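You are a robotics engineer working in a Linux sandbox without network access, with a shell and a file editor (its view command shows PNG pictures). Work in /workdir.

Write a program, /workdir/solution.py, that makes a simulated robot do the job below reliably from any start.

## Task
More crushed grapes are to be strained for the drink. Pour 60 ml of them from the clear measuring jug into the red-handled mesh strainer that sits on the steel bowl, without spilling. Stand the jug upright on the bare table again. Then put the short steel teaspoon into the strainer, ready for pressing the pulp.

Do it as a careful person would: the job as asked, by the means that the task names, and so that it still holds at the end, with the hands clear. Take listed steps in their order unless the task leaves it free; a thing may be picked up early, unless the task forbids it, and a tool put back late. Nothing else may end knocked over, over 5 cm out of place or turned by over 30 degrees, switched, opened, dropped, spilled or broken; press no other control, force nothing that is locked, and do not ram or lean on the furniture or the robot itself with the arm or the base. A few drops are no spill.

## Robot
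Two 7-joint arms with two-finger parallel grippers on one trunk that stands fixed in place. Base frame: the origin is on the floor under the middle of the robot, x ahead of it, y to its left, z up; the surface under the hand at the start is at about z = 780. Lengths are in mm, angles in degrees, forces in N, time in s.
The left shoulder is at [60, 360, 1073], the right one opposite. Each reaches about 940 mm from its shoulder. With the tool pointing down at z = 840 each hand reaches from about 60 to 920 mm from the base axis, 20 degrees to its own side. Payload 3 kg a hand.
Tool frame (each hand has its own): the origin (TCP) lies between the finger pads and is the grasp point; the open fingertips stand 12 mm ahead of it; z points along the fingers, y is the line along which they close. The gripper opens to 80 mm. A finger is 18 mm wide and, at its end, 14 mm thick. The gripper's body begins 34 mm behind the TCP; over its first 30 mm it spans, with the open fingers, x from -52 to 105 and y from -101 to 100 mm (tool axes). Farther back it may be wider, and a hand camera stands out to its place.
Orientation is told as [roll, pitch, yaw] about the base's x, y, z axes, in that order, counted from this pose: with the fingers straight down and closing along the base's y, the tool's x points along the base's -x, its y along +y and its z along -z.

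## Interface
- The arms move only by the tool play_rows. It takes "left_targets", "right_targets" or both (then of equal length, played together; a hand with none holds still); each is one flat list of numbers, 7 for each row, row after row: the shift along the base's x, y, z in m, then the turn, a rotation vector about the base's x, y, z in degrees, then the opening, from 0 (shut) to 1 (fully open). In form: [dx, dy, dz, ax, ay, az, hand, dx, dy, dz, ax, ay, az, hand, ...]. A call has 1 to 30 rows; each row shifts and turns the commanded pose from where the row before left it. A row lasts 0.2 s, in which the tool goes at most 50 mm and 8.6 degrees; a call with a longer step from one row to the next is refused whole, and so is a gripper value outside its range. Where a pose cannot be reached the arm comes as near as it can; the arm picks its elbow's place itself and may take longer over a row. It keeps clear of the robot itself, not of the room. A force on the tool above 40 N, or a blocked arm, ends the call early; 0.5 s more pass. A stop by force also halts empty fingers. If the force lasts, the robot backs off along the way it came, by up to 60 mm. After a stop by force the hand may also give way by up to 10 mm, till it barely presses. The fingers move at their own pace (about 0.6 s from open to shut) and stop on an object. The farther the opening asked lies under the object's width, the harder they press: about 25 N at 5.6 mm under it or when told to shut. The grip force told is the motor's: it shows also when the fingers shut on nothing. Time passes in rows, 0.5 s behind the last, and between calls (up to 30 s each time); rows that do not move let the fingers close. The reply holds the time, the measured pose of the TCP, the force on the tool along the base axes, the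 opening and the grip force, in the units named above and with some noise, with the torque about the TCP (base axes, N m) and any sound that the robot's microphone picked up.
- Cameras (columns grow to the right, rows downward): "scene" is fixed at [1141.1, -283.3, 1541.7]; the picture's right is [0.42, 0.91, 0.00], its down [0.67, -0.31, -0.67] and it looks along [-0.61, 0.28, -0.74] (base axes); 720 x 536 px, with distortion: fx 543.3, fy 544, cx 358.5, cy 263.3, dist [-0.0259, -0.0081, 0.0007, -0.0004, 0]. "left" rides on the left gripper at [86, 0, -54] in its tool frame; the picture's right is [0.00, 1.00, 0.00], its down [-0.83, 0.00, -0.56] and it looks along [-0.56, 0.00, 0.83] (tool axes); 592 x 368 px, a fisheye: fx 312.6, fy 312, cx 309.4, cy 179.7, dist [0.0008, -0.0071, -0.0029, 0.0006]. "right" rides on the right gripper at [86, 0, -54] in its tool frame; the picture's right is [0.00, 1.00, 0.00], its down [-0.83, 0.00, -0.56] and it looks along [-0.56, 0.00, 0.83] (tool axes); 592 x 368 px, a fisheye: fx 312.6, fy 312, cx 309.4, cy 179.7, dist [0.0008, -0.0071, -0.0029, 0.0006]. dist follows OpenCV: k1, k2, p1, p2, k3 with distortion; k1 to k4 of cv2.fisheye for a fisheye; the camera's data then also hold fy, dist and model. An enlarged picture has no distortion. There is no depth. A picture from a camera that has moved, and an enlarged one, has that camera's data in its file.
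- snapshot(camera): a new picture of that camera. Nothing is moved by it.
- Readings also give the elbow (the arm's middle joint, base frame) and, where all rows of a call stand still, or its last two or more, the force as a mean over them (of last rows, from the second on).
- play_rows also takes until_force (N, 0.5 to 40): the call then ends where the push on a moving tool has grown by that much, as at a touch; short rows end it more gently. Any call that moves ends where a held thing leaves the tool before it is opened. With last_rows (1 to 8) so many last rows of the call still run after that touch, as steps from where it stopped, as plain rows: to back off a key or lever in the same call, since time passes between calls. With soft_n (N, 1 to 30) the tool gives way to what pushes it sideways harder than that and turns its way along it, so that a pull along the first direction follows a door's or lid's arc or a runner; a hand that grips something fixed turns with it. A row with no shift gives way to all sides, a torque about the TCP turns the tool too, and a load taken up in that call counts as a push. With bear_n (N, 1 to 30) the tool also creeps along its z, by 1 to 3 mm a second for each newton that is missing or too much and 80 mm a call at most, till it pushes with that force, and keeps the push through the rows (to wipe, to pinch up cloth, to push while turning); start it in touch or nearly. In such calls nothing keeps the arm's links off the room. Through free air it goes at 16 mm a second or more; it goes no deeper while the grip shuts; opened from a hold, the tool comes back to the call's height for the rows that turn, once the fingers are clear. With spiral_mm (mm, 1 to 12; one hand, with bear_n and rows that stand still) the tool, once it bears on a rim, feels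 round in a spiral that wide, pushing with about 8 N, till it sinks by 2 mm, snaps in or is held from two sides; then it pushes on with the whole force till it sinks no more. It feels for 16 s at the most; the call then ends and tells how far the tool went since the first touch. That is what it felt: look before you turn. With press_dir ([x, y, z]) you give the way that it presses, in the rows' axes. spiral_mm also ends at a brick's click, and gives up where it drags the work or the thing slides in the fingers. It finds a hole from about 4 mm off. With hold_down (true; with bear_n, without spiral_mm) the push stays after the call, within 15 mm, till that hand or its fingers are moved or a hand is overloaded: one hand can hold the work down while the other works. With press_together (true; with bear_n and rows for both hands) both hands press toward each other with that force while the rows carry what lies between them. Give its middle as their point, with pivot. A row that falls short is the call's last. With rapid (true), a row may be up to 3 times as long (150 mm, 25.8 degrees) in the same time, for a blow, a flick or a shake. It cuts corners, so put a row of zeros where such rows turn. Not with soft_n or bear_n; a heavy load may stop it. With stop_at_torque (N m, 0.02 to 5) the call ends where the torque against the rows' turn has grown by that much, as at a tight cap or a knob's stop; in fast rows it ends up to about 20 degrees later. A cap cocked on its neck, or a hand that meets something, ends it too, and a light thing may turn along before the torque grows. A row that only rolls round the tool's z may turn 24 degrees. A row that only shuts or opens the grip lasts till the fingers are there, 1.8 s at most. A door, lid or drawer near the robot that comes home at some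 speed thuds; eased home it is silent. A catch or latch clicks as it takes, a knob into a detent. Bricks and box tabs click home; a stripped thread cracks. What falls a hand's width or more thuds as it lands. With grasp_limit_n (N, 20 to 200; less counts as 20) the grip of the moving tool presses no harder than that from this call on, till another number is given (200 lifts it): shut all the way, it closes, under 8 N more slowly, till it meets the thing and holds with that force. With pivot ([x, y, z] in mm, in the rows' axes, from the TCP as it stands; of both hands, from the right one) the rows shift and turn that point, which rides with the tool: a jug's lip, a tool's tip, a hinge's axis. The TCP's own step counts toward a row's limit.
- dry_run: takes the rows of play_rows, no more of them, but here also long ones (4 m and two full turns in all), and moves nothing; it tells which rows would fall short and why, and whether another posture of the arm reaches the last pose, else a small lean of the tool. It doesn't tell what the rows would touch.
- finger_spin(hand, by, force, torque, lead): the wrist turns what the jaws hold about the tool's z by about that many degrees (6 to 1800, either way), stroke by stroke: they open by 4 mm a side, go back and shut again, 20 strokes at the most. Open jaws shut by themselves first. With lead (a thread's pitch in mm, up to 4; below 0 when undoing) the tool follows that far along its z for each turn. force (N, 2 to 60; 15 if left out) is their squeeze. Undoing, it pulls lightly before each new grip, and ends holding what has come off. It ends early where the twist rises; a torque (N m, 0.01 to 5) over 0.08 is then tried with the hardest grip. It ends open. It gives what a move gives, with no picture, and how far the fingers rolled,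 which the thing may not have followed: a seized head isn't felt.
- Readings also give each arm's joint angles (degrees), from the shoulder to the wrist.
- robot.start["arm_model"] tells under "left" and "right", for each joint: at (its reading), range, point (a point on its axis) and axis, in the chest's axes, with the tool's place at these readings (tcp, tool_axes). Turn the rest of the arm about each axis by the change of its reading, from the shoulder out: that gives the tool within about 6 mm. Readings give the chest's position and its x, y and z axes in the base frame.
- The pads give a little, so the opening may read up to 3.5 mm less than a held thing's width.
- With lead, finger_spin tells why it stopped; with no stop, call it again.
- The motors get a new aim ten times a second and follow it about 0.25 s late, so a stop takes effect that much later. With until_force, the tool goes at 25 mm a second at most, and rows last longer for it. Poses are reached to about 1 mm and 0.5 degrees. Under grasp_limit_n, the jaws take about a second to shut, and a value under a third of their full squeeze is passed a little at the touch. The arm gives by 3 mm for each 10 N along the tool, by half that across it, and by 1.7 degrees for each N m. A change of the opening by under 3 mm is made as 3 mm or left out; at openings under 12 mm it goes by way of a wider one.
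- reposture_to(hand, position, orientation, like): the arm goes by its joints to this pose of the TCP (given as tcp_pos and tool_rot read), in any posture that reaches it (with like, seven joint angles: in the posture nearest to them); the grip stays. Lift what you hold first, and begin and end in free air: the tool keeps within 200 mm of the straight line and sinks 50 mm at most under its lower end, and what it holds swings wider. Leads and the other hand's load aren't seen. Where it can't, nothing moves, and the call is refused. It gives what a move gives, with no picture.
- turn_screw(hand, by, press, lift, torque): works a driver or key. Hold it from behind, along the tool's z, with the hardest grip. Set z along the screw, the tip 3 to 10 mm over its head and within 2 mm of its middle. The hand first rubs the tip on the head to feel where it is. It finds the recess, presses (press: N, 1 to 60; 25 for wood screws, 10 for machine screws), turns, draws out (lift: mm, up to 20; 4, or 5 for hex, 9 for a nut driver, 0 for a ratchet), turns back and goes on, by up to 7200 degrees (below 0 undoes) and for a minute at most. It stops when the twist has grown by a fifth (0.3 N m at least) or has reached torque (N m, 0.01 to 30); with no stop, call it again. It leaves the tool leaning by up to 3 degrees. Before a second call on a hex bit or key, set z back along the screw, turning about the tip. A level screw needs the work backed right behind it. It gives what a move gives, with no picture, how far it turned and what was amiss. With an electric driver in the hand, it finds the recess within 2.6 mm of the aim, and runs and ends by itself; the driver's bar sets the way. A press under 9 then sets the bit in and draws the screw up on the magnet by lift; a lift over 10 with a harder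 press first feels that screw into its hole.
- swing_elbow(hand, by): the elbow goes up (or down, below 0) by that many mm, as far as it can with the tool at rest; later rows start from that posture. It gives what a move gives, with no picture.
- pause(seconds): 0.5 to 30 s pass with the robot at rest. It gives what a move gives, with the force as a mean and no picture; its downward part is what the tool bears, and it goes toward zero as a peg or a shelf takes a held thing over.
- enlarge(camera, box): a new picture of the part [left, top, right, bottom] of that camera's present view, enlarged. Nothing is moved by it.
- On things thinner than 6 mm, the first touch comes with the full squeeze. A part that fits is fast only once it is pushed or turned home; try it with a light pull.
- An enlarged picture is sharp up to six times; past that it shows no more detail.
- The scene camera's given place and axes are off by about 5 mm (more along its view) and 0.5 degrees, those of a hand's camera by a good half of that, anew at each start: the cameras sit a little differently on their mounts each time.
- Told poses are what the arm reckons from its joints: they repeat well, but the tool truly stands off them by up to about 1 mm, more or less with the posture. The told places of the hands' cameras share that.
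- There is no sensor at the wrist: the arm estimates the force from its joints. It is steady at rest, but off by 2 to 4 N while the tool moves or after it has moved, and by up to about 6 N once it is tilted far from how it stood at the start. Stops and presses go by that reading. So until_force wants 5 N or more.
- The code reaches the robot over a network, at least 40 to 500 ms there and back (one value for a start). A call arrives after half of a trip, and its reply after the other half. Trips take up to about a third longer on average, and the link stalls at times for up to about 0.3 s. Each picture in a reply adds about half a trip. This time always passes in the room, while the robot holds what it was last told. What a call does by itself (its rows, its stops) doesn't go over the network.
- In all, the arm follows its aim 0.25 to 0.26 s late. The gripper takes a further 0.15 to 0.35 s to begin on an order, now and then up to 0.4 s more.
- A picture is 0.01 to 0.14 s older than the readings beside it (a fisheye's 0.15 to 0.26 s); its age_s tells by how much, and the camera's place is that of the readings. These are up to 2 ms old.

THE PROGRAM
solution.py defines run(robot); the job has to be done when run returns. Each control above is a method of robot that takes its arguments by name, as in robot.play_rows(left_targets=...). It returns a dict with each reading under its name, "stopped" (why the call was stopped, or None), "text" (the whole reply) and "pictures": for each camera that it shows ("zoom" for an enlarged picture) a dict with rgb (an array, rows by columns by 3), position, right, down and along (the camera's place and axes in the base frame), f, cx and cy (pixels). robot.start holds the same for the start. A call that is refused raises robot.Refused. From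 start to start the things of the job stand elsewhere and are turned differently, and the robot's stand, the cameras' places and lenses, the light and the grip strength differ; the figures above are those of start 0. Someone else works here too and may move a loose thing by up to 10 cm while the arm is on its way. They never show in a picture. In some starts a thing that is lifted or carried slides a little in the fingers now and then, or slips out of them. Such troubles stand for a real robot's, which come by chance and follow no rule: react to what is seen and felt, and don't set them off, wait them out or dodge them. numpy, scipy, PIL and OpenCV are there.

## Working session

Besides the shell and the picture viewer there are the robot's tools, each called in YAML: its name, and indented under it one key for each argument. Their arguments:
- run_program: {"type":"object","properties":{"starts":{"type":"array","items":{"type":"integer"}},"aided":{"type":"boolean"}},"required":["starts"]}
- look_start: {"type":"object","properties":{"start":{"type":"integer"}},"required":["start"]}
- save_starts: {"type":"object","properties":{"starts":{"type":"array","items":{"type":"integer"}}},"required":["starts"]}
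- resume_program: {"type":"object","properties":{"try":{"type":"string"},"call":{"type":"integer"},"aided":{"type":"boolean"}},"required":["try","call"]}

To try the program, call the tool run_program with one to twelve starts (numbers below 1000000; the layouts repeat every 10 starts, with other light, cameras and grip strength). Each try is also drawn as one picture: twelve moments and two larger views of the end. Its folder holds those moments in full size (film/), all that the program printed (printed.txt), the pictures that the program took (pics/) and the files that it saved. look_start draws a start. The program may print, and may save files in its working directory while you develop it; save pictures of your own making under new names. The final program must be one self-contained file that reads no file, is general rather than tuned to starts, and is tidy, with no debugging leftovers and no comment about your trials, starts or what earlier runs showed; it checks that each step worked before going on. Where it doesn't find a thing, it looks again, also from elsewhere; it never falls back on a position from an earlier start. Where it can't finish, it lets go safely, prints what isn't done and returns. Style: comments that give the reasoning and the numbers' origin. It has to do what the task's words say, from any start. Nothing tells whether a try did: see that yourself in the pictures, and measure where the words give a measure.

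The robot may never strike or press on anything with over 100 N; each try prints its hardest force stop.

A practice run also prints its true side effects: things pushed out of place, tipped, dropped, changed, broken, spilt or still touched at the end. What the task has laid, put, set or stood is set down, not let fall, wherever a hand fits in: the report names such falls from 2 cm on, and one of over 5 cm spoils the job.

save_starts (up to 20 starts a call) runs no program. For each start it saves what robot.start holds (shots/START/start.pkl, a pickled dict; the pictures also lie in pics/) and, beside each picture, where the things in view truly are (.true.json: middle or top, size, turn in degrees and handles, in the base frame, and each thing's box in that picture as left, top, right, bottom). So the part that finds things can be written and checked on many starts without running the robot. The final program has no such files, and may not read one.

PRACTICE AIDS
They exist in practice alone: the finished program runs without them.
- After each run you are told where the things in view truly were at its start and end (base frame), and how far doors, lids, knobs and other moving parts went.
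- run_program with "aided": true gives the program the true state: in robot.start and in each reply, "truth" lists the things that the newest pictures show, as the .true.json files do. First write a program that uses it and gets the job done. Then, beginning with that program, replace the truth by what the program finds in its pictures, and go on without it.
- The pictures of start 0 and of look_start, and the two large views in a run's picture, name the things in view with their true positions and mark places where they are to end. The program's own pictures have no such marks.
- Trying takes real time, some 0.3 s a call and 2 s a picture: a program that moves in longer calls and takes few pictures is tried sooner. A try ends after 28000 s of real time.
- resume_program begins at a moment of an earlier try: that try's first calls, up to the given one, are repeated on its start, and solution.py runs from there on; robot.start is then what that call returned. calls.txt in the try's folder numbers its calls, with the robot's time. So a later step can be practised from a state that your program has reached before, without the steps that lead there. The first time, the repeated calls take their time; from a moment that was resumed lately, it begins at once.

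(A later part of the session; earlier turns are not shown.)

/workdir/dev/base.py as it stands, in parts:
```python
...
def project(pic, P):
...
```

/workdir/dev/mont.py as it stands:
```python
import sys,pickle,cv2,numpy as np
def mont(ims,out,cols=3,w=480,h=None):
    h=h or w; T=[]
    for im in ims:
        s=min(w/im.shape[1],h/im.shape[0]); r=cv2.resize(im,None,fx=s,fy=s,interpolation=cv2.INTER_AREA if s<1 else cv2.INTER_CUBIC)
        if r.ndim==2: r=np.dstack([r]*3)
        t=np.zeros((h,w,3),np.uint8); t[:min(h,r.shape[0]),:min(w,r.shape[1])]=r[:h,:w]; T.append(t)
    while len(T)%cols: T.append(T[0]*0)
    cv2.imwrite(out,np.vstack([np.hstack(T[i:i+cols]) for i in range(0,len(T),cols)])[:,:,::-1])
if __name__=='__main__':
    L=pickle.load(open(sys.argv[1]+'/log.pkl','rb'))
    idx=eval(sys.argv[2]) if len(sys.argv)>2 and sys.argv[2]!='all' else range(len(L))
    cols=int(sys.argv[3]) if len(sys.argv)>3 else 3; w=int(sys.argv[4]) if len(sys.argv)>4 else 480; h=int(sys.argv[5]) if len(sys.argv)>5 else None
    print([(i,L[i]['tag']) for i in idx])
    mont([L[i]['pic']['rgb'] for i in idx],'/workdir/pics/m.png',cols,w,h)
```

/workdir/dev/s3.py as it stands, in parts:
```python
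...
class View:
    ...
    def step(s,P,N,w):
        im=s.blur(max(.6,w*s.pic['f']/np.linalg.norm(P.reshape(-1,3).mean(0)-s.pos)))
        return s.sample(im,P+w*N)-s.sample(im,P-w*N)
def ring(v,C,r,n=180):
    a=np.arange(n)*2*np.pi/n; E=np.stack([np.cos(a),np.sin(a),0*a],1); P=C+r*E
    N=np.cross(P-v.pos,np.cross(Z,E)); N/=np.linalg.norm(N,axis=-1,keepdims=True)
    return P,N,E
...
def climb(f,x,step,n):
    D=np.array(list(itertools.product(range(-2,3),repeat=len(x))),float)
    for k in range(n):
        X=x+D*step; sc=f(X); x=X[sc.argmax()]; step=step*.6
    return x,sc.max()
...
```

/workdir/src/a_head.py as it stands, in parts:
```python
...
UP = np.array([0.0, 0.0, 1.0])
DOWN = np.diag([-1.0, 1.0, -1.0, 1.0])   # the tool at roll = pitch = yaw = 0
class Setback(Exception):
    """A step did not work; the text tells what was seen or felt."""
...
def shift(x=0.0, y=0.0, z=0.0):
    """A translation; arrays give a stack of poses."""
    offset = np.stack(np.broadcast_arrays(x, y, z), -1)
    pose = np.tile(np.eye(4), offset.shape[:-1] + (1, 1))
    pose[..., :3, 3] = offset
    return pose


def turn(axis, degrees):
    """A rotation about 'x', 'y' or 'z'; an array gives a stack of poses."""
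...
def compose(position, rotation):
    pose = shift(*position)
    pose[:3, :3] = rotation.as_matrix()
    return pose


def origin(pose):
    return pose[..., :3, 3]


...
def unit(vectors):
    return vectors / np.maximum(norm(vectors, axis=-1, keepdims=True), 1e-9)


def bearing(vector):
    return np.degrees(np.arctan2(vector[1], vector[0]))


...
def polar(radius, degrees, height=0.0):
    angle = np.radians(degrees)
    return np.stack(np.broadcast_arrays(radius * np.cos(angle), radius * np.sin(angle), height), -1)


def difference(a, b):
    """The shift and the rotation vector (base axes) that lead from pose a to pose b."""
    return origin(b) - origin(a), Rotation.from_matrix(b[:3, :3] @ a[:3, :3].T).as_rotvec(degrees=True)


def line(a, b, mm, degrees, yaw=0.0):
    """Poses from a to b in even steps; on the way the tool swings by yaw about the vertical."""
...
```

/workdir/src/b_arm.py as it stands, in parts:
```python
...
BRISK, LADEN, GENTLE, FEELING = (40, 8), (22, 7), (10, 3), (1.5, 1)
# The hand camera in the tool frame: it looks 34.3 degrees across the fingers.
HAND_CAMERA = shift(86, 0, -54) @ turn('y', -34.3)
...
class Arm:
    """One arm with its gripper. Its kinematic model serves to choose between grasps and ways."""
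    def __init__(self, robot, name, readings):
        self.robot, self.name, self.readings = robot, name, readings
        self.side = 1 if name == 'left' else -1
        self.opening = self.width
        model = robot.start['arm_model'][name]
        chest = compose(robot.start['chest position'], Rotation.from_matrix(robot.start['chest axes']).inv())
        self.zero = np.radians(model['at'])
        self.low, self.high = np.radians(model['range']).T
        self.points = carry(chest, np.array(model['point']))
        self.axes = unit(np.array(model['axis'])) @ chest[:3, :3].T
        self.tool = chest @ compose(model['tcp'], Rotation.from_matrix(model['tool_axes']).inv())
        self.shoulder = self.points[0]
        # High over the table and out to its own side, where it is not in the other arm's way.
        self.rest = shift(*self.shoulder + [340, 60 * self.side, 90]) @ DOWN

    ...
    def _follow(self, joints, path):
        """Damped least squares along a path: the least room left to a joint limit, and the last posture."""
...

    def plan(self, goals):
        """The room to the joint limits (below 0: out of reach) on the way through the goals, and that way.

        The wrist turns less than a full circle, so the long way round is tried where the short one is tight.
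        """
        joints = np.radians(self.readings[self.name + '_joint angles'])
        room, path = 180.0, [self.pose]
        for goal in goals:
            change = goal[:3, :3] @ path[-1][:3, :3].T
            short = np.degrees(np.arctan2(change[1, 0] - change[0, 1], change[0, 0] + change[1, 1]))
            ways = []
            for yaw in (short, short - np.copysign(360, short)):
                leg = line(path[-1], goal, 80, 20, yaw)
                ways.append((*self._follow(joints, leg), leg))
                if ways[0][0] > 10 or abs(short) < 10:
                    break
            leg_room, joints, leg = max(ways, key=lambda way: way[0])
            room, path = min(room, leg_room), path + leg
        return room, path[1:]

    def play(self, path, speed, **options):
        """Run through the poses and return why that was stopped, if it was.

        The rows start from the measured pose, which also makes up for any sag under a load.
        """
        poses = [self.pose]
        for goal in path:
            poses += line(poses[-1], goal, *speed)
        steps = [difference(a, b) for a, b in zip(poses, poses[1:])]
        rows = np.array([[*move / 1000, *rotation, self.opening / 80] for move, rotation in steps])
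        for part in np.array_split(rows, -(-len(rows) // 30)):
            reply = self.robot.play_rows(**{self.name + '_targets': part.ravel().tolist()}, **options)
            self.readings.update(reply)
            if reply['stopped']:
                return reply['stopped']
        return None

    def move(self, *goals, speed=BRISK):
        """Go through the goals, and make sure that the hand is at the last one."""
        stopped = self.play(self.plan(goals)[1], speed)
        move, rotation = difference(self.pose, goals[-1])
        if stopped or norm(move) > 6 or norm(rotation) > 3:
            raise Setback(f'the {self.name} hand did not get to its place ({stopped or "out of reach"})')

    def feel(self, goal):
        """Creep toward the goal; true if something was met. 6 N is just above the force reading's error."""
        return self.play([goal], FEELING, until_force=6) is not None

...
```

run_program:
  starts: [4]
  aided: true

```text
start 4: the program ran to its end; ended at 103 s after 82 calls; force stops 0; side effects: none; picture: runs/012_start4/film.png
truly, at the start (base frame, mm): measuring jug middle [466.0, 187.0, 852.0], turned -101.0 degrees; mesh strainer middle [743.0, 71.0, 830.0], turned -112.0 degrees; dark wooden table top [820.0, 50.0, 780.0], turned -90.0 degrees; teaspoon middle [462.0, -296.0, 784.0], turned 176.0 degrees; ice cube middle [653.0, -317.0, 792.0], turned 148.0 degrees; ice cube middle [664.0, -289.0, 792.0], turned -104.0 degrees; ice cube middle [690.0, -267.0, 792.0], turned 102.0 degrees; ice cube middle [666.0, -352.0, 792.0], turned 147.0 degrees; ice dish middle [695.0, -315.0, 798.0], turned -90.0 degrees; ice cube middle [695.0, -328.0, 792.0], turned 132.0 degrees; ice cube middle [706.0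, -296.0, 792.0], turned 146.0 degrees; ice cube middle [701.0, -361.0, 792.0], turned -140.0 degrees; black grape middle [674.0, 390.0, 791.0], turned -83.0 degrees; ice cube middle [740.0, -301.0, 792.0], turned 3.0 degrees; ice cube middle [733.0, -340.0, 792.0], turned -3.0 degrees; black grape middle [706.0, 385.0, 791.0], turned 39.0 degrees
truly, at the end (base frame, mm): measuring jug middle [466.0, 187.0, 852.0], turned -101.0 degrees; mesh strainer middle [743.0, 71.0, 830.0], turned -112.0 degrees; dark wooden table top [820.0, 50.0, 780.0], turned -90.0 degrees; teaspoon middle [462.0, -296.0, 784.0], turned 176.0 degrees
truly, parts that move: kitchen scale tare button slides from 0 (shut) to 2 (open) mm: -0 at the start, -0 to -0 on the way, -0 at the end
y row is i None 1 0 [-13, -11, 62, 143, -19, 38, 80] 8
-30 every row is i None 1 0 [-17, -8, 65, 140, -22, 43, 90] 9
-20 every row is i None 1 0 [-20, -4, 68, 137, -25, 49, 101] 10
-10 every row is i None 0 0 [-21, 0, 69, 134, -28, 54, 111] 11
0 every row is i None 1 0 [-3, 3, 49, 131, -27, 59, 119] 13
10 every row is i None 1 0 [117, 9, -73, 130, -13, 59, 116] 16
20 every row is i None 1 0 [118, 14, -77, 128, -5, 61, 119] 18
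30 every row is i None 1 0 [119, 22, -81, 127, 6, 65, 119] 19
40 every row is i None 1 0 [120, 30, -84, 126, 16, 69, 119] 20
[126.3, 48.0, -148.1, 140.2, 23.4, 83.6, -34.2]
80 every row is i None 2 1 [136, -6, -102, 129, -6, 72, -186] 34
70 every row is i None 1 0 [138, -12, -101, 127, -15, 74, -188] 35
60 every row is i None 1 0 [139, -21, -98, 126, -26, 76, -189] 36
50 every row is i None 0 0 [141, -26, -97, 124, -33, 79, -193] 38
40 every row is i None 1 0 [142, -30, -96, 124, -40, 81, -197] 39
30 every row is i None 1 0 [143, -35, -93, 124, -46, 83, -201] 40
20 every row is i None 1 0 [144, -40, -91, 124, -52, 85, -207] 41
10 every row is i None 1 0 [145, -50, -87, 125, -62, 92, -209] 42
0 every row is i None 2 1 [154, -96, -71, 125, -92, 130, -209] 45
[52.8, -58.6, -42.5, 138.2, -34.9, 91.7, 25.5]
20 every row is i None 0 1 [58, 2, -55, 134, -28, 49, 98] 60
30 every row is i None 0 0 [57, 4, -55, 131, -24, 52, 103] 61
40 every row is i None 1 0 [56, 7, -55, 129, -20, 54, 108] 62
50 every row is i None 1 1 [55, 9, -56, 127, -15, 58, 114] 63
60 every row is i None 1 0 [53, 11, -56, 125, -10, 61, 118] 64
70 every row is i None 1 0 [63, 18, -69, 123, 0, 64, 118] 66
80 every row is i None 1 0 [67, 27, -76, 122, 11, 68, 119] 67
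90 every row is i None 1 0 [68, 35, -82, 121, 22, 73, 119] 68
100 every row is i None 0 0 [69, 46, -86, 120, 33, 80, 119] 69
[125.4, 48.4, -147.4, 140.0, 23.8, 83.9, -34.4]
120 every row is i None 2 0 [124, -8, -134, 124, -7, 73, -190] 84
110 every row is i None 1 0 [124, -10, -132, 122, -13, 74, -195] 85
100 every row is i None 0 0 [127, -10, -133, 122, -16, 73, -202] 86
90 every row is i None 0 1 [126, -11, -131, 122, -20, 72, -208] 87
80 every row is i None 1 0 [111, -20, -112, 120, -32, 76, -209] 88
70 every row is i None 1 0 [104, -30, -100, 121, -44, 79, -208] 90
60 every row is i None 1 0 [103, -46, -92, 120, -59, 90, -209] 91
50 every row is i None 1 1 [106, -75, -80, 120, -79, 111, -209] 92
40 left hand woul None 9 9 [109, -90, -74, 120, -89, 125, -209] 93
[49.0, -56.0, -40.7, 138.4, -32.6, 90.4, 23.4]
```

```bash
cd /workdir; cat runs/012_start4/printed.txt
```

```text
-40 every row is i None 1 0 [-13, -11, 62, 143, -19, 38, 80] 8
-30 every row is i None 1 0 [-17, -8, 65, 140, -22, 43, 90] 9
-20 every row is i None 1 0 [-20, -4, 68, 137, -25, 49, 101] 10
-10 every row is i None 0 0 [-21, 0, 69, 134, -28, 54, 111] 11
0 every row is i None 1 0 [-3, 3, 49, 131, -27, 59, 119] 13
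10 every row is i None 1 0 [117, 9, -73, 130, -13, 59, 116] 16
20 every row is i None 1 0 [118, 14, -77, 128, -5, 61, 119] 18
30 every row is i None 1 0 [119, 22, -81, 127, 6, 65, 119] 19
40 every row is i None 1 0 [120, 30, -84, 126, 16, 69, 119] 20
[126.3, 48.0, -148.1, 140.2, 23.4, 83.6, -34.2]
80 every row is i None 2 1 [136, -6, -102, 129, -6, 72, -186] 34
70 every row is i None 1 0 [138, -12, -101, 127, -15, 74, -188] 35
60 every row is i None 1 0 [139, -21, -98, 126, -26, 76, -189] 36
50 every row is i None 0 0 [141, -26, -97, 124, -33, 79, -193] 38
40 every row is i None 1 0 [142, -30, -96, 124, -40, 81, -197] 39
30 every row is i None 1 0 [143, -35, -93, 124, -46, 83, -201] 40
20 every row is i None 1 0 [144, -40, -91, 124, -52, 85, -207] 41
10 every row is i None 1 0 [145, -50, -87, 125, -62, 92, -209] 42
0 every row is i None 2 1 [154, -96, -71, 125, -92, 130, -209] 45
[52.8, -58.6, -42.5, 138.2, -34.9, 91.7, 25.5]
20 every row is i None 0 1 [58, 2, -55, 134, -28, 49, 98] 60
30 every row is i None 0 0 [57, 4, -55, 131, -24, 52, 103] 61
40 every row is i None 1 0 [56, 7, -55, 129, -20, 54, 108] 62
50 every row is i None 1 1 [55, 9, -56, 127, -15, 58, 114] 63
60 every row is i None 1 0 [53, 11, -56, 125, -10, 61, 118] 64
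70 every row is i None 1 0 [63, 18, -69, 123, 0, 64, 118] 66
80 every row is i None 1 0 [67, 27, -76, 122, 11, 68, 119] 67
90 every row is i None 1 0 [68, 35, -82, 121, 22, 73, 119] 68
100 every row is i None 0 0 [69, 46, -86, 120, 33, 80, 119] 69
[125.4, 48.4, -147.4, 140.0, 23.8, 83.9, -34.4]
120 every row is i None 2 0 [124, -8, -134, 124, -7, 73, -190] 84
110 every row is i None 1 0 [124, -10, -132, 122, -13, 74, -195] 85
100 every row is i None 0 0 [127, -10, -133, 122, -16, 73, -202] 86
90 every row is i None 0 1 [126, -11, -131, 122, -20, 72, -208] 87
80 every row is i None 1 0 [111, -20, -112, 120, -32, 76, -209] 88
70 every row is i None 1 0 [104, -30, -100, 121, -44, 79, -208] 90
60 every row is i None 1 0 [103, -46, -92, 120, -59, 90, -209] 91
50 every row is i None 1 1 [106, -75, -80, 120, -79, 111, -209] 92
40 left hand woul None 9 9 [109, -90, -74, 120, -89, 125, -209] 93
[49.0, -56.0, -40.7, 138.4, -32.6, 90.4, 23.4]
```

```bash
cd /workdir; python3 - <<'E'
s=open('src/b_arm.py').read()
a=s.index('    def plan('); b=s.index('    def play(')
s=s[:a]+'''    def plan(self, goals, start=None, joints=None):
        """The room to the joint limits on the way through the goals (below 0: out of reach), and the legs of that way.

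        The wrist turns less than a full circle, so the long way round is tried where the short one is tight.
        """
        if not goals:
            return 180.0, []
        if start is None:
            start, joints = self.pose, np.radians(self.readings[self.name + '_joint angles'])
        change = goals[0][:3, :3] @ start[:3, :3].T
        short = np.degrees(np.arctan2(change[1, 0] - change[0, 1], change[0, 0] + change[1, 1]))
        ways = []
        for yaw in (short, short - np.copysign(360, short)):
            leg = line(start, goals[0], 80, 20, yaw)
            room, after = self._follow(joints, leg)
            later_room, legs = self.plan(goals[1:], goals[0], after)
            ways.append((min(room, later_room), [leg] + legs))
            if ways[0][0] >= AMPLE_ROOM or abs(short) < 20:
                break
        return ways[-1] if ways[-1][0] > ways[0][0] + 2 else ways[0]

'''+s[b:]
a=s.index('    def move('); b=s.index('    def feel(')
s=s[:a]+'''    def go(self, path, speed=BRISK):
        """Run through the poses, and make sure that the hand is at the last one."""
        stopped = self.play(path, speed)
        move, rotation = difference(self.pose, path[-1])
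        if stopped or norm(move) > 6 or norm(rotation) > 3:
            raise Setback(f'the {self.name} hand did not get to its place ({stopped or "out of reach"})')

    def move(self, *goals, speed=BRISK):
        self.go(sum(self.plan(goals)[1], []), speed)

'''+s[b:]
s=s.replace('''        self.low, self.high = np.radians(model['range']).T
''','''        # At the end of the last joint's range the robot swings its elbow, which yields 20 degrees more.
        self.low, self.high = np.radians(model['range'] + np.outer(np.eye(7)[6], [-20, 20])).T
''')
s=s.replace('''# The hand camera in''','''AMPLE_ROOM = 25    # degrees to the nearest joint limit
# The hand camera in''')
open('src/b_arm.py','w').write(s)
E
cat > /workdir/dev/k2.py <<'E'
import pickle,time
exec(open('/workdir/src/a_head.py').read()+open('/workdir/src/b_arm.py').read())
class R: start=pickle.load(open('/workdir/shots/4/start.pkl','rb'))
rd=dict(R.start); arms=[Arm(R,n,rd) for n in ('left','right')]
def jug_grasp(s,ang,lean=22,z=124): return turn('z',ang*s)@shift(58.6-(145-z)*.063,0,z)@turn('y',3.6)@turn('z',90*s)@DOWN@turn('y',-lean)
def pour(S,az,t):
    h=max(32,22+75/np.tan(np.radians(t+3.6))-11/np.sin(np.radians(t))) if t>35 else 140
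    return shift(*S)@turn('z',az+180)@shift(8,0,h)@turn('y',-t)@shift(71,0,-143)
if __name__=='__main__':
 print(R.start['arm_model']['right']['range'])
 for ang in (-33.75,33.75):
  a=arms[0]; G=jug_grasp(1,ang)
  for S in ([752,51,849],[852,1,849],[852,101,849],[902,1,849],[802,-100,849]):
    S=np.array(S,float); b=bearing(S-a.shoulder)
    print(S,round(b),[(o,round(a.plan([pour(S,b+o,t)@G for t in (30,60,90,110)])[0])) for o in (80,90,100,110,120,130)])
  for P in ((386,79),(516,4),(398,407),(510,398),(300,350),(560,-90),(480,540)):
    t=time.time(); out=[]
    for yaw in range(-100,130,10):
        g=shift(*P,780)@turn('z',yaw)@G
        out.append(round(a.plan([g@shift(z=-150),g,shift(z=95)@g,pour(np.array([802,51,849]),80,30)@G])[0]))
    print(P,out,round(time.time()-t,1))
E
python3 dev/k2.py
```

```text
[[-164.0, 164.0], [-99.0, 99.0], [-164.0, 164.0], [6.0, 174.0], [-164.0, 164.0], [-33.0, 179.0], [-209.0, 119.0]]
[752.  51. 849.] -24 [(80, 33), (90, 37), (100, 35), (110, 26), (120, -1), (130, -1)]
[852.   1. 849.] -24 [(80, -1), (90, 7), (100, 18), (110, 17), (120, 9), (130, -1)]
[852. 101. 849.] -18 [(80, 8), (90, 23), (100, 24), (110, 21), (120, 4), (130, -1)]
[902.   1. 849.] -23 [(80, -1), (90, -1), (100, -1), (110, -1), (120, -1), (130, -1)]
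[ 802. -100.  849.] -32 [(80, -1), (90, -1), (100, 17), (110, 16), (120, 7), (130, -1)]
(386, 79) [7, 10, 13, 17, 21, 26, 30, 30, 24, 18, 13, 7, 2, 5, 12, 18, 25, 31, 38, 39, 37, 34, 31] 1.0
(516, 4) [31, 34, 38, 42, 46, 46, 46, 40, 35, 29, 24, 18, 12, 7, 1, 21, 30, 37, 44, 51, 56, 55, 54] 1.0
(398, 407) [-1, -1, -1, -1, -1, -1, -1, 0, 4, 8, 12, 15, 18, 20, 21, 15, 10, 4, 11, 17, 23, 27, 26] 1.3
(510, 398) [7, 6, 6, 7, 9, 12, 16, 20, 24, 28, 32, 36, 32, 26, 21, 16, 10, 5, 8, 14, 20, 27, 33] 1.0
(300, 350) [-1, -1, -1, -1, -1, -1, -1, -1, -1, -1, -1, 2, 1, 4, 6, 7, 9, 10, 11, 12, 10, 11, 10] 1.3
(560, -90) [48, 50, 49, 48, 47, 47, 47, 46, 40, 34, 28, -1, -1, -1, -1, -1, -1, -1, -1, -1, -1, 41, 56] 0.7
(480, 540) [12, 9, 8, 7, 8, 9, 11, 14, 17, 22, 26, 30, 34, 36, 33, 27, 22, 16, 11, 6, 7, 13, 19] 1.0
[752.  51. 849.] -24 [(80, 18), (90, 31), (100, 35), (110, 33), (120, 27), (130, 2)]
[852.   1. 849.] -24 [(80, -1), (90, -1), (100, -1), (110, -1), (120, -1), (130, -1)]
[852. 101. 849.] -18 [(80, -1), (90, -1), (100, -1), (110, -1), (120, -1), (130, -1)]
[902.   1. 849.] -23 [(80, -1), (90, -1), (100, -1), (110, -1), (120, -1), (130, -1)]
[ 802. -100.  849.] -32 [(80, -1), (90, -1), (100, -1), (110, -1), (120, -1), (130, -1)]
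(386, 79) [-1, -1, -1, -1, -1, -1, -1, -1, -1, -1, -1, -1, -1, -1, -1, -1, -1, -1, -1, -1, -1, -1, -1] 1.3
(516, 4) [-1, -1, -1, -1, -1, -1, -1, -1, -1, -1, -1, -1, -1, -1, -1, -1, -1, -1, -1, -1, -1, -1, -1] 1.3
(398, 407) [-1, -1, -1, -1, -1, -1, -1, -1, -1, -1, -1, -1, -1, -1, -1, -1, -1, -1, -1, -1, -1, -1, -1] 1.5
(510, 398) [-1, -1, -1, -1, -1, -1, -1, -1, -1, -1, -1, -1, -1, -1, -1, -1, -1, -1, -1, -1, -1, -1, -1] 1.2
(300, 350) [-1, -1, -1, -1, -1, -1, -1, -1, -1, -1, -1, -1, -1, -1, -1, -1, -1, -1, -1, -1, -1, -1, -1] 1.6
(560, -90) [-1, -1, -1, -1, -1, -1, -1, -1, -1, -1, -1, -1, -1, -1, -1, -1, -1, -1, -1, -1, -1, -1, -1] 1.1
(480, 540) [-1, -1, -1, -1, -1, -1, -1, -1, -1, -1, -1, -1, -1, -1, -1, -1, -1, -1, -1, -1, -1, -1, -1] 1.3
```

```bash
cd /workdir; cat > dev/k3.py <<'E'
import sys; sys.path.insert(0,'dev')
from k2 import *
def jg(s,ang,lean,flip,z=124): return turn('z',ang*s)@shift(58.6-(145-z)*.063,0,z)@turn('y',3.6)@turn('z',90*s)@DOWN@turn('y',-lean)@turn('z',180*flip)
def pour(S,az,t):
    h=max(32,22+143*np.cos(np.radians(t))-21*np.sin(np.radians(t)))
    return shift(*S)@turn('z',az+180)@shift(8,0,h)@turn('y',-t)@shift(71,0,-143)
if __name__=='__main__':
  a=arms[0]
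  for flip in (0,1):
   for ang in (-56.25,-33.75,33.75):
    for lean in (0,12,22,32):
      G=jg(1,ang,lean,flip); out=[]
      for S in ([752,51,849],[802,51,849],[852,101,849],[852,1,849],[902,1,849]):
        S=np.array(S,float); b=bearing(S-a.shoulder)
        out.append(max((round(a.plan([pour(S,b+o,t)@G for t in (45,75,105)])[0]),o) for o in (80,90,100,110,120,135)))
      print(flip,ang,lean,out)
E
python3 dev/k3.py
```

```text
0 -56.25 0 [(44, 110), (35, 110), (30, 110), (24, 120), (-1, 135)]
0 -56.25 12 [(43, 110), (33, 110), (28, 110), (21, 110), (-1, 135)]
0 -56.25 22 [(42, 100), (32, 100), (27, 100), (19, 110), (13, 120)]
0 -56.25 32 [(41, 100), (31, 100), (26, 100), (18, 100), (9, 110)]
0 -33.75 0 [(44, 110), (35, 110), (31, 120), (-1, 135), (-1, 135)]
0 -33.75 12 [(44, 100), (34, 110), (30, 110), (23, 110), (-1, 135)]
0 -33.75 22 [(45, 100), (36, 100), (31, 100), (22, 100), (-1, 135)]
0 -33.75 32 [(46, 100), (37, 90), (31, 100), (23, 100), (14, 110)]
0 33.75 0 [(37, 135), (-1, 135), (-1, 135), (-1, 135), (-1, 135)]
0 33.75 12 [(40, 120), (-1, 135), (-1, 135), (-1, 135), (-1, 135)]
0 33.75 22 [(41, 110), (35, 110), (-1, 135), (-1, 135), (-1, 135)]
0 33.75 32 [(43, 100), (36, 100), (31, 100), (-1, 135), (-1, 135)]
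1 -56.25 0 [(36, 90), (28, 90), (23, 100), (6, 110), (-1, 135)]
1 -56.25 12 [(42, 100), (37, 100), (32, 100), (22, 110), (-1, 135)]
1 -56.25 22 [(45, 110), (40, 110), (35, 120), (30, 120), (-1, 135)]
1 -56.25 32 [(43, 110), (36, 120), (32, 120), (25, 120), (17, 120)]
1 -33.75 0 [(12, 90), (7, 90), (3, 100), (-1, 135), (-1, 135)]
1 -33.75 12 [(22, 80), (16, 90), (13, 90), (-1, 135), (-1, 135)]
1 -33.75 22 [(29, 90), (25, 90), (21, 90), (14, 90), (-1, 135)]
1 -33.75 32 [(36, 90), (32, 90), (29, 90), (24, 90), (-1, 135)]
1 33.75 0 [(21, 110), (-1, 135), (-1, 135), (-1, 135), (-1, 135)]
1 33.75 12 [(23, 100), (-1, 135), (-1, 135), (-1, 135), (-1, 135)]
1 33.75 22 [(24, 90), (19, 100), (-1, 135), (-1, 135), (-1, 135)]
1 33.75 32 [(25, 80), (20, 90), (18, 100), (-1, 135), (-1, 135)]
```

```bash
cd /workdir; cat > dev/k4.py <<'E'
import sys; sys.path.insert(0,'dev')
from k3 import *
a=arms[0]
C=[(12,0),(22,0),(22,1),(32,1),(0,0)]
for P in ((386,79),(516,4),(398,407),(510,398),(310,350),(560,-90),(480,540)):
    print(P)
    for lean,flip in C:
        G=jg(1,-33.75,lean,flip); out=[]
        for yaw in range(-180,180,15):
            g=shift(*P,780)@turn('z',yaw)@G
            out.append('%3d'%round(a.plan([g@shift(z=-110),g,shift(z=95)@g])[0]))
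        print('  %2d'%lean,flip,''.join(out))
E
python3 dev/k4.py
```

```text
(386, 79)
  12 0  11 10  9 10 12 14 18 22 27 31 34 35 24 13  3 10 21 33 32 28 24 20 17 13
  22 0  13  9  6  4  4  6 10 15 22 28 30 21 13  5  5 15 25 35 39 36 31 26 21 16
  22 1  14 11  8  7  8  6 10 16 23 29 34 38 41 44 45 45 45 43 39 36 31 26 21 17
  32 1  16 11  5  2  1  4  4 10 18 27 34 39 44 48 51 52 52 50 47 43 38 32 26 20
   0 0  11 12 14 16 19 23 26 29 32 35 36 37 37 28 16  4 14 26 23 20 17 14 12 11
(516, 4)
  12 0  39 37 36 36 38 41 45 49 52 54 53 42 32 20 10 18 28 38 49 54 52 49 45 41
  22 0  39 35 32 29 29 30 35 40 45 49 41 32 24 15 12 21 31 41 51 54 52 49 46 43
  22 1  40 36 32 18  7 30 35 41 49 57 62 62 63 63 64 63 63 65 65 64 62 56 50 44
  32 1  42 36 30 26 14 21 28 35 43 53 62 63 63 62 56 51 46 48 54 60 66 63 55 48
   0 0  38 39 41 44 48 51 55 57 58 59 60 54 42 30 18  9 20 32 45 49 45 42 40 39
(398, 407)
  12 0   6  2 -1 -1 -1 -1 -1 -1 -1  2  6 10 14 17 19 21 21 12 18 22 20 17 14 10
  22 0  11  6  1 -1 -1 -1 -1 -1 -1 -1  0  6 11 16 20 18 10  9 17 26 26 24 20 16
  22 1  12  7  2 -1 -1 -1 -1 -1 -1 -1  2  8 13 17 21 24 26 27 28 27 26 24 20 16
  32 1  18 12  6  1 -1 -1 -1 -1 -1 -1 -1  4 11 17 22 26 29 32 33 34 33 31 27 23
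   0 0   1 -1 -1 -1 -1 -1  0  3  6 10 13 15 18 19 20 20 20 19 20 16 13 10  7  3
(510, 398)
  12 0  24 20 17 14 13 12 13 15 18 22 26 31 35 38 39 29 19  8 10 20 30 36 32 28
  22 0  30 25 20 16 11  8  6  6  9 13 19 26 32 35 27 18 11  5 14 24 33 42 40 35
  22 1  30 25 21 17 13 10  9 10 10 15 20 27 32 37 41 45 47 49 50 49 47 44 40 35
  32 1  36 30 24 19 13  7  4  4  4  9 15 22 31 38 43 47 51 54 56 56 55 52 48 42
   0 0  18 16 15 15 16 18 20 23 27 30 33 36 39 40 41 41 31 18  6 11 26 27 24 20
(310, 350)
  12 0  -1 -1 -1 -1 -1 -1 -1 -1 -1 -1 -1 -1 -1  2  7 12 11 10  8  8  8  6 -1 -1
  22 0  -1 -1 -1 -1 -1 -1 -1 -1 -1 -1 -1 -1 -1  2  8 13 13 12 12 11  9  7  3 -1
  22 1  -1 -1 -1 -1 -1 -1 -1 -1 -1 -1 -1 -1  0  4  7  9 11 11 11 10  9  6  2 -1
  32 1  -1 -1 -1 -1 -1 -1 -1 -1 -1 -1 -1 -1  1  5  9 12 15 16 17 17 15 13  9  5
   0 0  -1 -1 -1 -1 -1 -1 -1 -1 -1 -1 -1  1  3  4  5 10  9  7  3  2  0 -1 -1 -1
(560, -90)
  12 0  52 51 51 51 53 54 56 57 59 59 55 44 33 22 10 20 33 45 57 59 58 57 55 53
  22 0  49 47 45 44 45 47 50 52 55 56 46 37 28 19 -1 -1 -1 -1 21 50 57 55 53 51
  22 1  58 46 30  9 30 50 56 62 62 59 55 52 47 -1 -1 -1 -1 -1 21 50 61 65 64 63
  32 1  59 52 45 29 15 38 48 56 62 60 56 51 37 -1 -1 -1 -1 -1 -1 -1 39 58 66 65
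   0 0  56 57 57 58 59 60 60 60 58 56 54 51 39 27 15 20 32 44 57 60 59 58 57 56
(480, 540)
  12 0  30 26 22 18 16 14 13 14 15 18 22 26 31 35 38 41 33 22 11  5 15 26 37 34
  22 0  36 32 27 21 17 13  9  7  7  9 13 19 26 32 38 30 22 14  5 10 19 28 37 39
  22 1  37 32 27 22 18 15 12 10 10 11 15 20 26 32 37 41 45 48 50 51 50 49 46 42
  32 1  45 39 32 26 21 15  9  5  4 -1  9 15 22 30 37 42 47 51 55 57 58 57 54 50
   0 0  22 19 17 16 16 16 18 20 23 27 30 34 37 39 41 42 42 34 21  8  5 19 29 25
```

```bash
cd /workdir; cat > dev/k5.py <<'E'
import sys; sys.path.insert(0,'dev')
from k3 import *
print('          ',''.join('%3d'%(y//10) for y in range(-180,180,15)))
for P in ((384,-347),(462,-296),(565,-220),(436,-189),(461,-33),(498,149),(400,-440)):
    print(P)
    for a in arms:
      for lean in (20,30):
        G=shift(28,0,1)@DOWN@turn('y',lean)@shift(9,0,-12); out=[]
        for yaw in range(-180,180,15):
            g=shift(*P,780)@turn('z',yaw)@G
            out.append('%3d'%round(a.plan([shift(z=110)@g,g])[0]))
        print('  %5s %2d'%(a.name,lean),''.join(out))
E
python3 dev/k5.py
```

```text
           -18-17-15-14-12-11 -9 -8 -6 -5 -3 -2  0  1  3  4  6  7  9 10 12 13 15 16
(384, -347)
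   left 20  38 33 26 -1 -1 -1 -1 -1 -1 -1 -1 -1 -1 24 34 40 29 26 34 39 42 43 42 40
   left 30  38 32 17 -1 -1 -1 -1 -1 -1 -1 -1 -1 -1 -1 32 39 39 28 32 40 43 45 44 42
  right 20  -1 -1 -1 -1  1  4  8 12 15 18 20 21 22 22 21 19 16 13  9  5  1 -1 -1 -1
  right 30  -1 -1 -1 -1  1  5 11 16 20 24 27 29 30 29 28 25 22 17 12  7  2 -1 -1 -1
(462, -296)
   left 20  41 38 33 24 -1 -1 -1 -1 -1 -1 -1 -1 -1 22 33 40 36 23 33 39 43 44 44 43
   left 30  42 38 31 -1 -1 -1 -1 -1 -1 -1 -1 -1 -1 -1 30 39 44 35 30 39 44 46 46 45
  right 20   7  5 10 11 13 17 20 24 28 32 34 36 37 37 37 35 32 29 25 21 17 14 11  8
  right 30  10 -1 10 11 13 17 22 28 33 38 39 40 40 40 40 40 39 34 29 23 18 14 11 10
(565, -220)
   left 20  43 41 37 31 18 -1 -1 -1 -1 -1 -1 -1 -1 -1 28 36 41 32 24 36 41 44 45 45
   left 30  45 42 36 27 -1 -1 -1 -1 -1 -1 -1 -1 -1 -1 -1 34 41 43 32 34 42 46 47 47
  right 20  26 22 12 22 32 35 40 41 42 43 44 44 45 45 45 43 43 42 42 41 40 36 32 29
  right 30  27 25 26 29 32 35 41 42 43 44 47 47 47 48 48 45 44 43 43 42 41 36 32 30
(436, -189)
   left 20  57 55 53 50 47 44 41 39 38 39 40 43 46 50 53 55 43 30 30 46 44 47 53 56
   left 30  58 55 51 47 42 37 32 25 19 21 28 35 40 46 51 55 56 46 34 31 28 41 52 56
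  right 20   9  7  6 11 12 14 18 21 25 29 33 35 37 37 38 37 36 34 30 26 22 18 14 11
  right 30  11 11 -1 11 13 15 18 23 29 34 39 40 40 40 40 40 40 40 36 30 24 19 15 12
(461, -33)
   left 20  39 43 48 52 55 56 57 57 57 57 58 57 57 56 55 52 47 42 35 17 29 28 34 36
   left 30  39 43 49 55 58 58 55 53 52 51 52 54 56 59 59 54 48 42 38 35 28 29 33 36
  right 20  30 27 22 21  6 28 32 35 40 40 41 41 41 41 41 41 41 41 40 40 40 40 37 33
  right 30  30 27 25 24 26 29 32 36 41 42 43 43 43 43 43 43 42 42 42 41 41 41 38 33
(498, 149)
   left 20  22 24 28 32 36 41 45 49 52 53 54 53 52 50 46 43 38 34 30 26 23 11 17 13
   left 30  23 25 28 33 38 44 50 56 58 59 59 59 58 57 53 47 41 35 30 26 24 23 19 22
  right 20  41 41 41 41 41 37 22 34 43 43 43 43 44 40 38 37 37 39 41 43 42 42 42 41
  right 30  42 42 42 34 27 37 38 44 44 44 44 42 36 30 19 -1 -1 25 32 38 43 42 42 42
(400, -440)
   left 20  -1 -1 -1 -1 -1 -1 -1 -1 -1 -1 -1 -1 -1 -1 -1 -1 -1  9 18 21 23 22 15 -1
   left 30  -1 -1 -1 -1 -1 -1 -1 -1 -1 -1 -1 -1 -1 -1 -1 -1 -1 19 19 24 27 27 25 13
  right 20   0  1  2  5  8 12 16 20 22 25 26 27 26 25 23 20 17 13 10  6  3  1 -1 -1
  right 30  -1  1  2  5 10 15 20 25 29 31 33 33 33 32 30 26 21 16 11  6  3  1  0 -1
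```

```bash
cd /workdir; cat > dev/s5.py <<'E'
import sys; sys.path.insert(0,'/workdir/dev')
from s3 import *
L=pickle.load(open('runs/010_start4/log.pkl','rb')); S0=np.array([800.5,51,848.5]); ims=[]
def sc2(v,C,w):
    P,N,E=ring(v,C,58.); 
    return np.tanh(abs(v.step(P+2.5*N,N,w))/.15).mean(-1)
for i in [2,20,67,72,74]:
    v=View(L[i]['pic']); best=[]
    for z in np.arange(844,858,1.):
        S=S0+([5,-3,0] if i%2 else 0); S=S+(z-S[2])*(v.pos-S)/(v.pos-S)[2]
        x,sc=climb(lambda X:sc2(v,np.c_[X,X[:,0]*0+z][:,None],1.),S[:2],np.ones(2)*2.5,3)
        x,sc=climb(lambda X:sc2(v,np.c_[X,X[:,0]*0+z][:,None],.4),x,np.ones(2)*.6,4)
        best.append((round(sc,2),*x.round(1),z))
    print(i,[b[0] for b in best],max(best)); S=np.array(max(best)[1:])
    P,N,E=ring(v,S,58.,1500); k=np.argmax(N[:,2]*0+E@unit(v.pos-S)); P,N=np.roll(P,-k,0),np.roll(N,-k,0)
    o=np.arange(6,-18,-.1); uv=project(v.pic,P[None]+o[:,None,None]*N[None]).astype(np.float32)
    im=cv2.remap(v.pic['rgb'],uv[...,0],uv[...,1],cv2.INTER_CUBIC)
    for q in range(0,240,20): im[q,::15]=(0,255,0) if q!=60 else (255,255,0)
    ims.append(im)
cv2.imwrite('pics/m.png',np.vstack(ims)[:,:,::-1])
E
python3 dev/s5.py | sed 's/np.float[0-9]*//g'
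```

```text
2 [(0.8), (0.77), (0.7), (0.77), (0.67), (0.67), (0.66), (0.66), (0.64), (0.64), (0.57), (0.54), (0.54), (0.52)] ((0.8), (802.8), (51.6), (844.0))
20 [(0.78), (0.75), (0.69), (0.75), (0.65), (0.65), (0.67), (0.66), (0.6), (0.59), (0.57), (0.57), (0.53), (0.51)] ((0.78), (801.2), (50.8), (844.0))
67 [(0.62), (0.63), (0.62), (0.63), (0.63), (0.64), (0.64), (0.64), (0.64), (0.65), (0.65), (0.65), (0.65), (0.65)] ((0.65), (807.8), (53.2), (857.0))
72 [(0.89), (0.89), (0.88), (0.87), (0.78), (0.77), (0.85), (0.81), (0.77), (0.77), (0.77), (0.8), (0.81), (0.81)] ((0.89), (800.1), (49.5), (844.0))
74 [(0.79), (0.76), (0.75), (0.71), (0.69), (0.71), (0.7), (0.69), (0.71), (0.71), (0.72), (0.75), (0.78), (0.79)] ((0.79), (801.5), (51.3), (844.0))
```

View /workdir/pics/m.png

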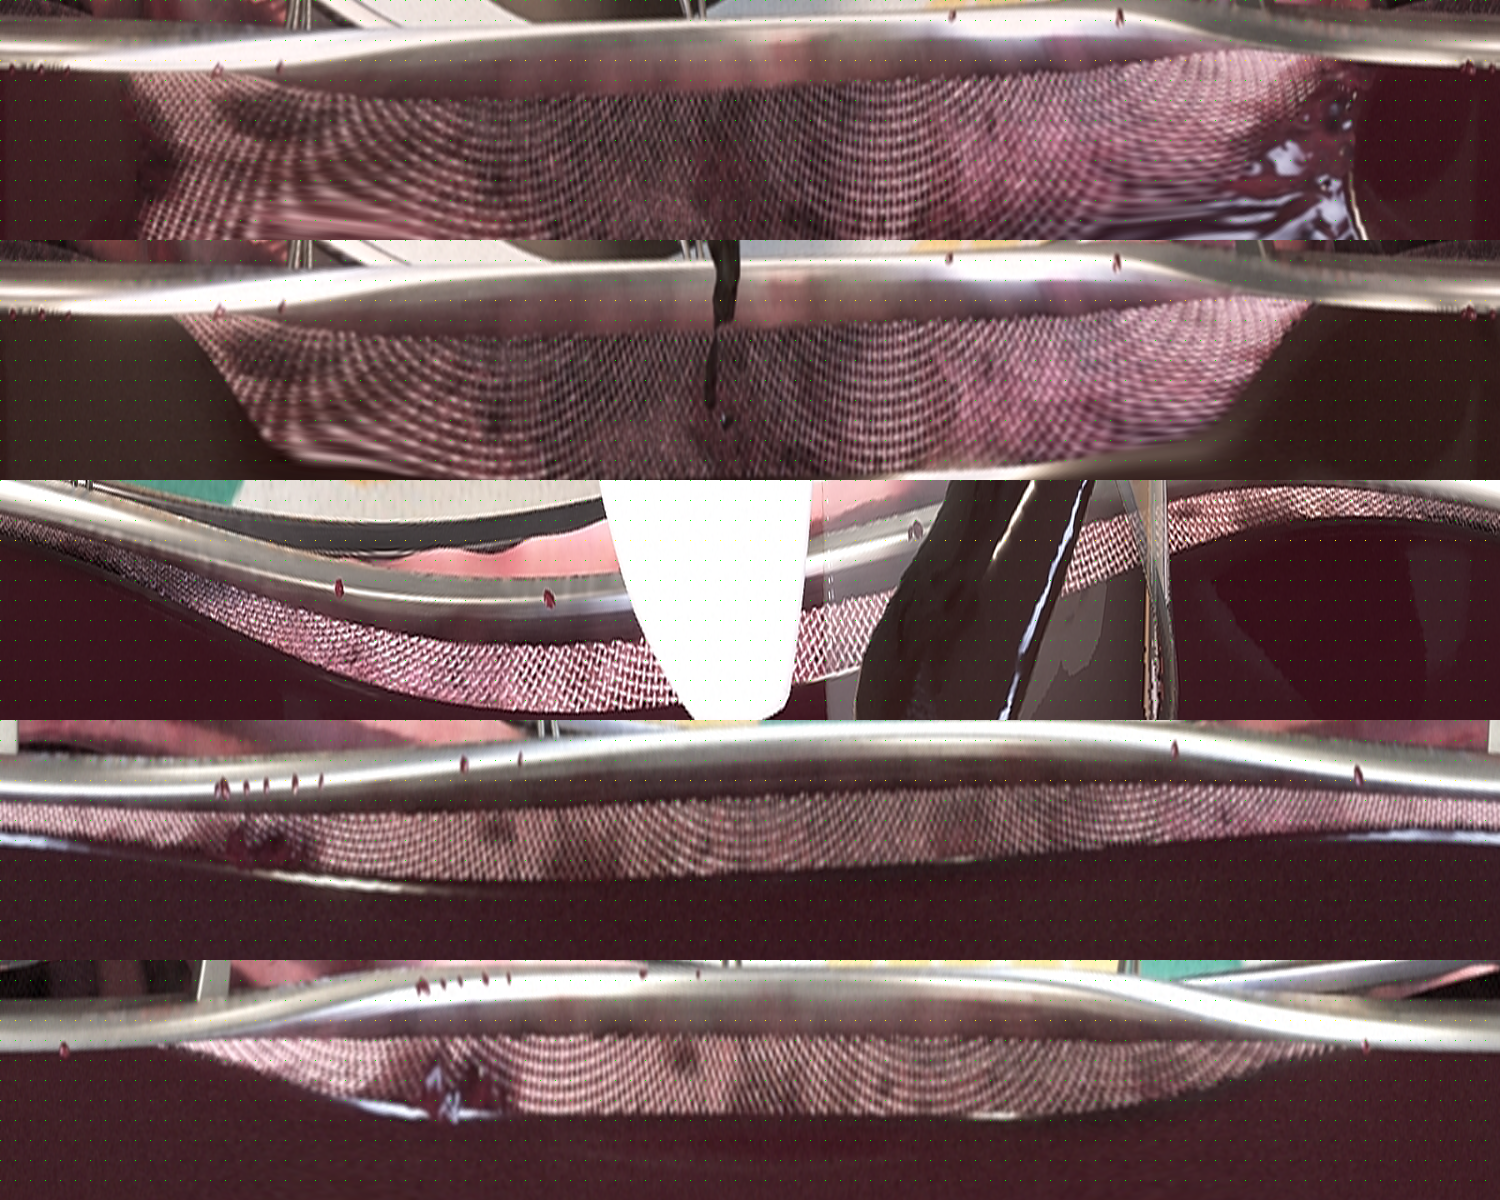

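```bash
cd /workdir; cat > src/c_view.py <<'E'
# --------------------------------------------------------------- pictures

class View:
    """A picture with its camera, which can be read at points in space."""

    def __init__(self, picture):
        self.picture = picture
        axes = [picture[name] for name in ('right', 'down', 'along')]
        self.camera = compose(picture['position'], Rotation.from_matrix(axes).inv())
        self.eye = origin(self.camera)
        self.size = np.array(picture['rgb'].shape[1::-1])
        # Logarithms make contrasts independent of the light; the 25 tames the grain in the dark.
        self.colour = np.log(picture['rgb'].astype(np.float32) + 25)
        self.grey = self.colour.mean(2)

    def pixels(self, points, camera=None):
        camera = self.camera if camera is None else camera
        x, y, z = np.moveaxis(((points - origin(camera)) @ camera[:3, :3]).astype(np.float32), -1, 0)
        lens, k = self.picture, self.picture.get('dist')
        if lens.get('model') == 'fisheye':
            radius = np.hypot(x, y) + 1e-6
            angle = np.arctan2(radius, z)
            scale = angle * np.polyval(np.float32([*k[::-1], 1]), angle * angle) / radius
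            u, v = x * scale, y * scale
        else:
            u, v = x / np.maximum(z, 1), y / np.maximum(z, 1)
            if k is not None:
                square = np.minimum(u * u + v * v, 2)   # the polynomial folds back far outside the picture
                scale = np.polyval(np.float32([k[4], k[1], k[0], 1]), square)
                u, v = (u * scale + 2 * k[2] * u * v + k[3] * (square + 2 * u * u),
                        v * scale + 2 * k[3] * u * v + k[2] * (square + 2 * v * v))
        return np.stack([lens['cx'] + lens['f'] * u, lens['cy'] + lens.get('fy', lens['f']) * v], -1)

    def sees(self, points):
        pixels = self.pixels(points)
        return ((pixels > 0) & (pixels < self.size - 1)).all(-1)

    def read(self, layer, points, blur=0.0):
        """A layer of the picture at the points, blurred by so many mm at their distance."""
        if blur:
            distance = norm(points.reshape(-1, 3)[::7].mean(0) - self.eye)
            layer = cv2.GaussianBlur(layer, (0, 0), max(0.6, blur * self.picture['f'] / distance))
        pixels = self.pixels(points).astype(np.float32).reshape(-1, points.shape[-2], 2)
        values = cv2.remap(layer, pixels, None, cv2.INTER_LINEAR, borderMode=cv2.BORDER_REPLICATE)
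        return values.reshape(points.shape[:-1] + layer.shape[2:])

    def across(self, points, tangents):
        """Unit vectors square to a curve and to the line of sight."""
        return unit(np.cross(points - self.eye, tangents))

    def step(self, points, normals, blur):
        """How much brighter the picture is on the normals' side of the points."""
        ahead, behind = self.read(self.grey, np.stack([points + blur * normals, points - blur * normals]), blur)
        return ahead - behind


def climb(score, guess, step, rounds):
    """Maximise a score, which takes many parameter sets at once, on a shrinking grid of 5 values a parameter."""
    grid = np.array(list(itertools.product((0, -1, 1, -2, 2), repeat=len(guess))))
    for k in range(rounds):
        trials = guess + grid * np.multiply(step, 0.55 ** k)
        scores = score(trials)
        guess = trials[scores.argmax()]
    return guess, scores.max()


E
cat > dev/lib.py <<'E'
import pickle,time,sys,json,glob,os
sys.path.insert(0,'/workdir/dev')
from mont import mont
for f in sorted(glob.glob('/workdir/src/[a-x]_*.py')): exec(compile(open(f).read(),f,'exec'))
np.set_printoptions(suppress=True,linewidth=170,legacy='1.25')
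def draw(v,sets,s=2,rad=1):
    im=cv2.resize(v.picture['rgb'],None,fx=s,fy=s,interpolation=cv2.INTER_CUBIC)
    for Q,c in zip(sets,[(0,255,0),(255,255,0),(0,255,255),(255,0,255)]*9):
        for u in v.pixels(Q.reshape(-1,3)):
            if abs(u).max()<9000: cv2.circle(im,tuple(int(x) for x in np.round((u+.5)*s-.5)),rad,c,-1)
    return im
E
cat > dev/s6.py <<'E'
from lib import *
def mouth(v,C):
    out=polar(1,np.arange(0,360,.5)); P=C[...,None,:]+58.5*out; N=v.across(P,np.cross(UP,out))
    return P-np.maximum(2.25,3.5*(N*out).sum(-1)+3.7*N[...,2])[...,None]*N,N
def rough(g): return np.tanh(abs(g-np.roll(g,1,-1))/.08)
def rim_score(v,C,w):
    P,N=mouth(v,C[0]); P=P+(C-C[0])[:,None]; far=N[:,2]>0
    a,b=rough(v.read(v.grey,np.stack([P[:,far]-w*N[far],P[:,far]+w*N[far]])))
    return (a-b).mean(-1)+.5*np.tanh(v.step(P[:,~far][:,::4],N[~far][::4],w)/.8).mean(-1)
def fit_rim(v,S):
    for w,st in ((2,3.),(1,1.2),(.5,.5)):
        S,sc=climb(lambda X:rim_score(v,X,w),S,st,3)
    return S,sc
def pool(v,S,X,w=.6):
    out=polar(1,bearing(S-v.eye)+np.arange(-120,120,.7)); P=S+X[:,0,None,None]*out+X[:,1,None,None]*UP; N=v.across(P,np.cross(UP,out))
    t=(S[2]-P[...,2:])/(v.eye[2]-P[...,2:]); vis=norm((P+t*(v.eye-P)-S)[...,:2],axis=-1)<52
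    a,b=rough(v.read(v.grey,np.stack([P+w*N,P-w*N])))
    return ((a-b)*vis).sum(-1)/np.maximum(vis.sum(-1),100)
if __name__=='__main__':
  L=pickle.load(open('runs/010_start4/log.pkl','rb')); S0=np.array([800.5,51,848.5]); ims=[]
  for i in list(range(2,68,4))+[4,72,74,3,35,61]:
    t0=time.time();v=View(L[i]['pic']); S,sc=fit_rim(v,S0+([5,-3,0] if i%2 else 0)); t1=time.time()
    z=np.arange(-32,-6,.3); X=np.c_[np.interp(z,[-35,-25,-17,-9,-4],[22,35.5,43.5,50.5,55]),z]
    x,ps=climb(lambda X:pool(v,S,X),X[pool(v,S,X,1).argmax()],.7,5)
    print(i,L[i]['tag'],L[i]['read']['time'],S.round(1),'%.2f'%sc,x.round(2),'%.2f'%ps,'%.2fs'%(t1-t0))
    if i in (2,22,72,74): ims.append(draw(v,[mouth(v,S)[0][::10],S+polar(x[0],np.arange(0,360,5),x[1])],2,2)[200:-200,100:-100])
  mont(ims,'pics/m.png',2,760,600)
E
python3 dev/s6.py
```

```text
2 90 69.3 [792.1  46.4 852.1] 0.63 [ 33.89 -23.38] 0.32 0.12s
6 91.0 72.1 [792.9  46.9 850.9] 0.64 [ 40.48 -21.58] 0.51 0.07s
10 91.0 76.6 [791.3  45.7 851.8] 0.65 [ 42.36 -17.61] 0.53 0.09s
14 92.0 79.6 [792.1  46.1 851.5] 0.70 [ 44.2  -16.34] 0.53 0.07s
18 92.0 84.0 [790.9  45.4 852. ] 0.71 [ 44.65 -14.64] 0.55 0.09s
22 93.0 86.9 [792.4  46.4 851.1] 0.70 [ 45.81 -14.75] 0.55 0.07s
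26 93.0 91.4 [791.9  45.9 851.3] 0.74 [ 46.56 -13.44] 0.55 0.07s
30 94.0 94.2 [792.1  46.2 851.2] 0.73 [ 47.07 -12.91] 0.53 0.09s
34 94.0 98.8 [791.3  45.6 851.6] 0.76 [ 47.56 -12.26] 0.54 0.07s
38 95.0 101.7 [791.6  45.8 851.5] 0.77 [ 47.85 -12.23] 0.53 0.09s
42 95.0 106.2 [792.3  46.4 851. ] 0.75 [ 48.38 -11.76] 0.54 0.08s
46 96.0 109.1 [792.2  46.3 851.1] 0.76 [ 48.4 -10.9] 0.53 0.09s
50 96.0 113.5 [791.9  46.1 851.2] 0.76 [ 48.78 -10.8 ] 0.53 0.07s
54 97.0 116.5 [792.   46.1 851.1] 0.77 [ 48.96 -10.35] 0.55 0.09s
58 97.0 120.9 [791.9  45.9 851.1] 0.78 [ 49.66 -10.1 ] 0.55 0.07s
62 wait 155.7 [792.5  46.6 850.8] 0.61 [49.38 -8.89] 0.45 0.10s
66 wait 218.0 [791.6  45.7 851.5] 0.63 [49.81 -9.97] 0.46 0.07s
4 91.0 70.8 [792.   46.2 851.7] 0.65 [ 37.04 -21.87] 0.44 0.09s
72 str 250.3 [804.9  48.4 843.3] 0.48 [ 50.5  -12.09] 0.30 0.07s
74 str 254.2 [798.7  57.6 852.8] 0.75 [49.37 -9.68] 0.46 0.10s
3 t 69.3 [813.4  48.5 859.5] 0.26 [ 34.53 -27.95] 0.13 0.08s
35 t 98.8 [806.7  48.7 849.3] 0.24 [ 47.61 -13.02] 0.21 0.08s
61 t 124.6 [807.1  48.5 849.7] 0.38 [ 49.18 -10.44] 0.29 0.09s
```

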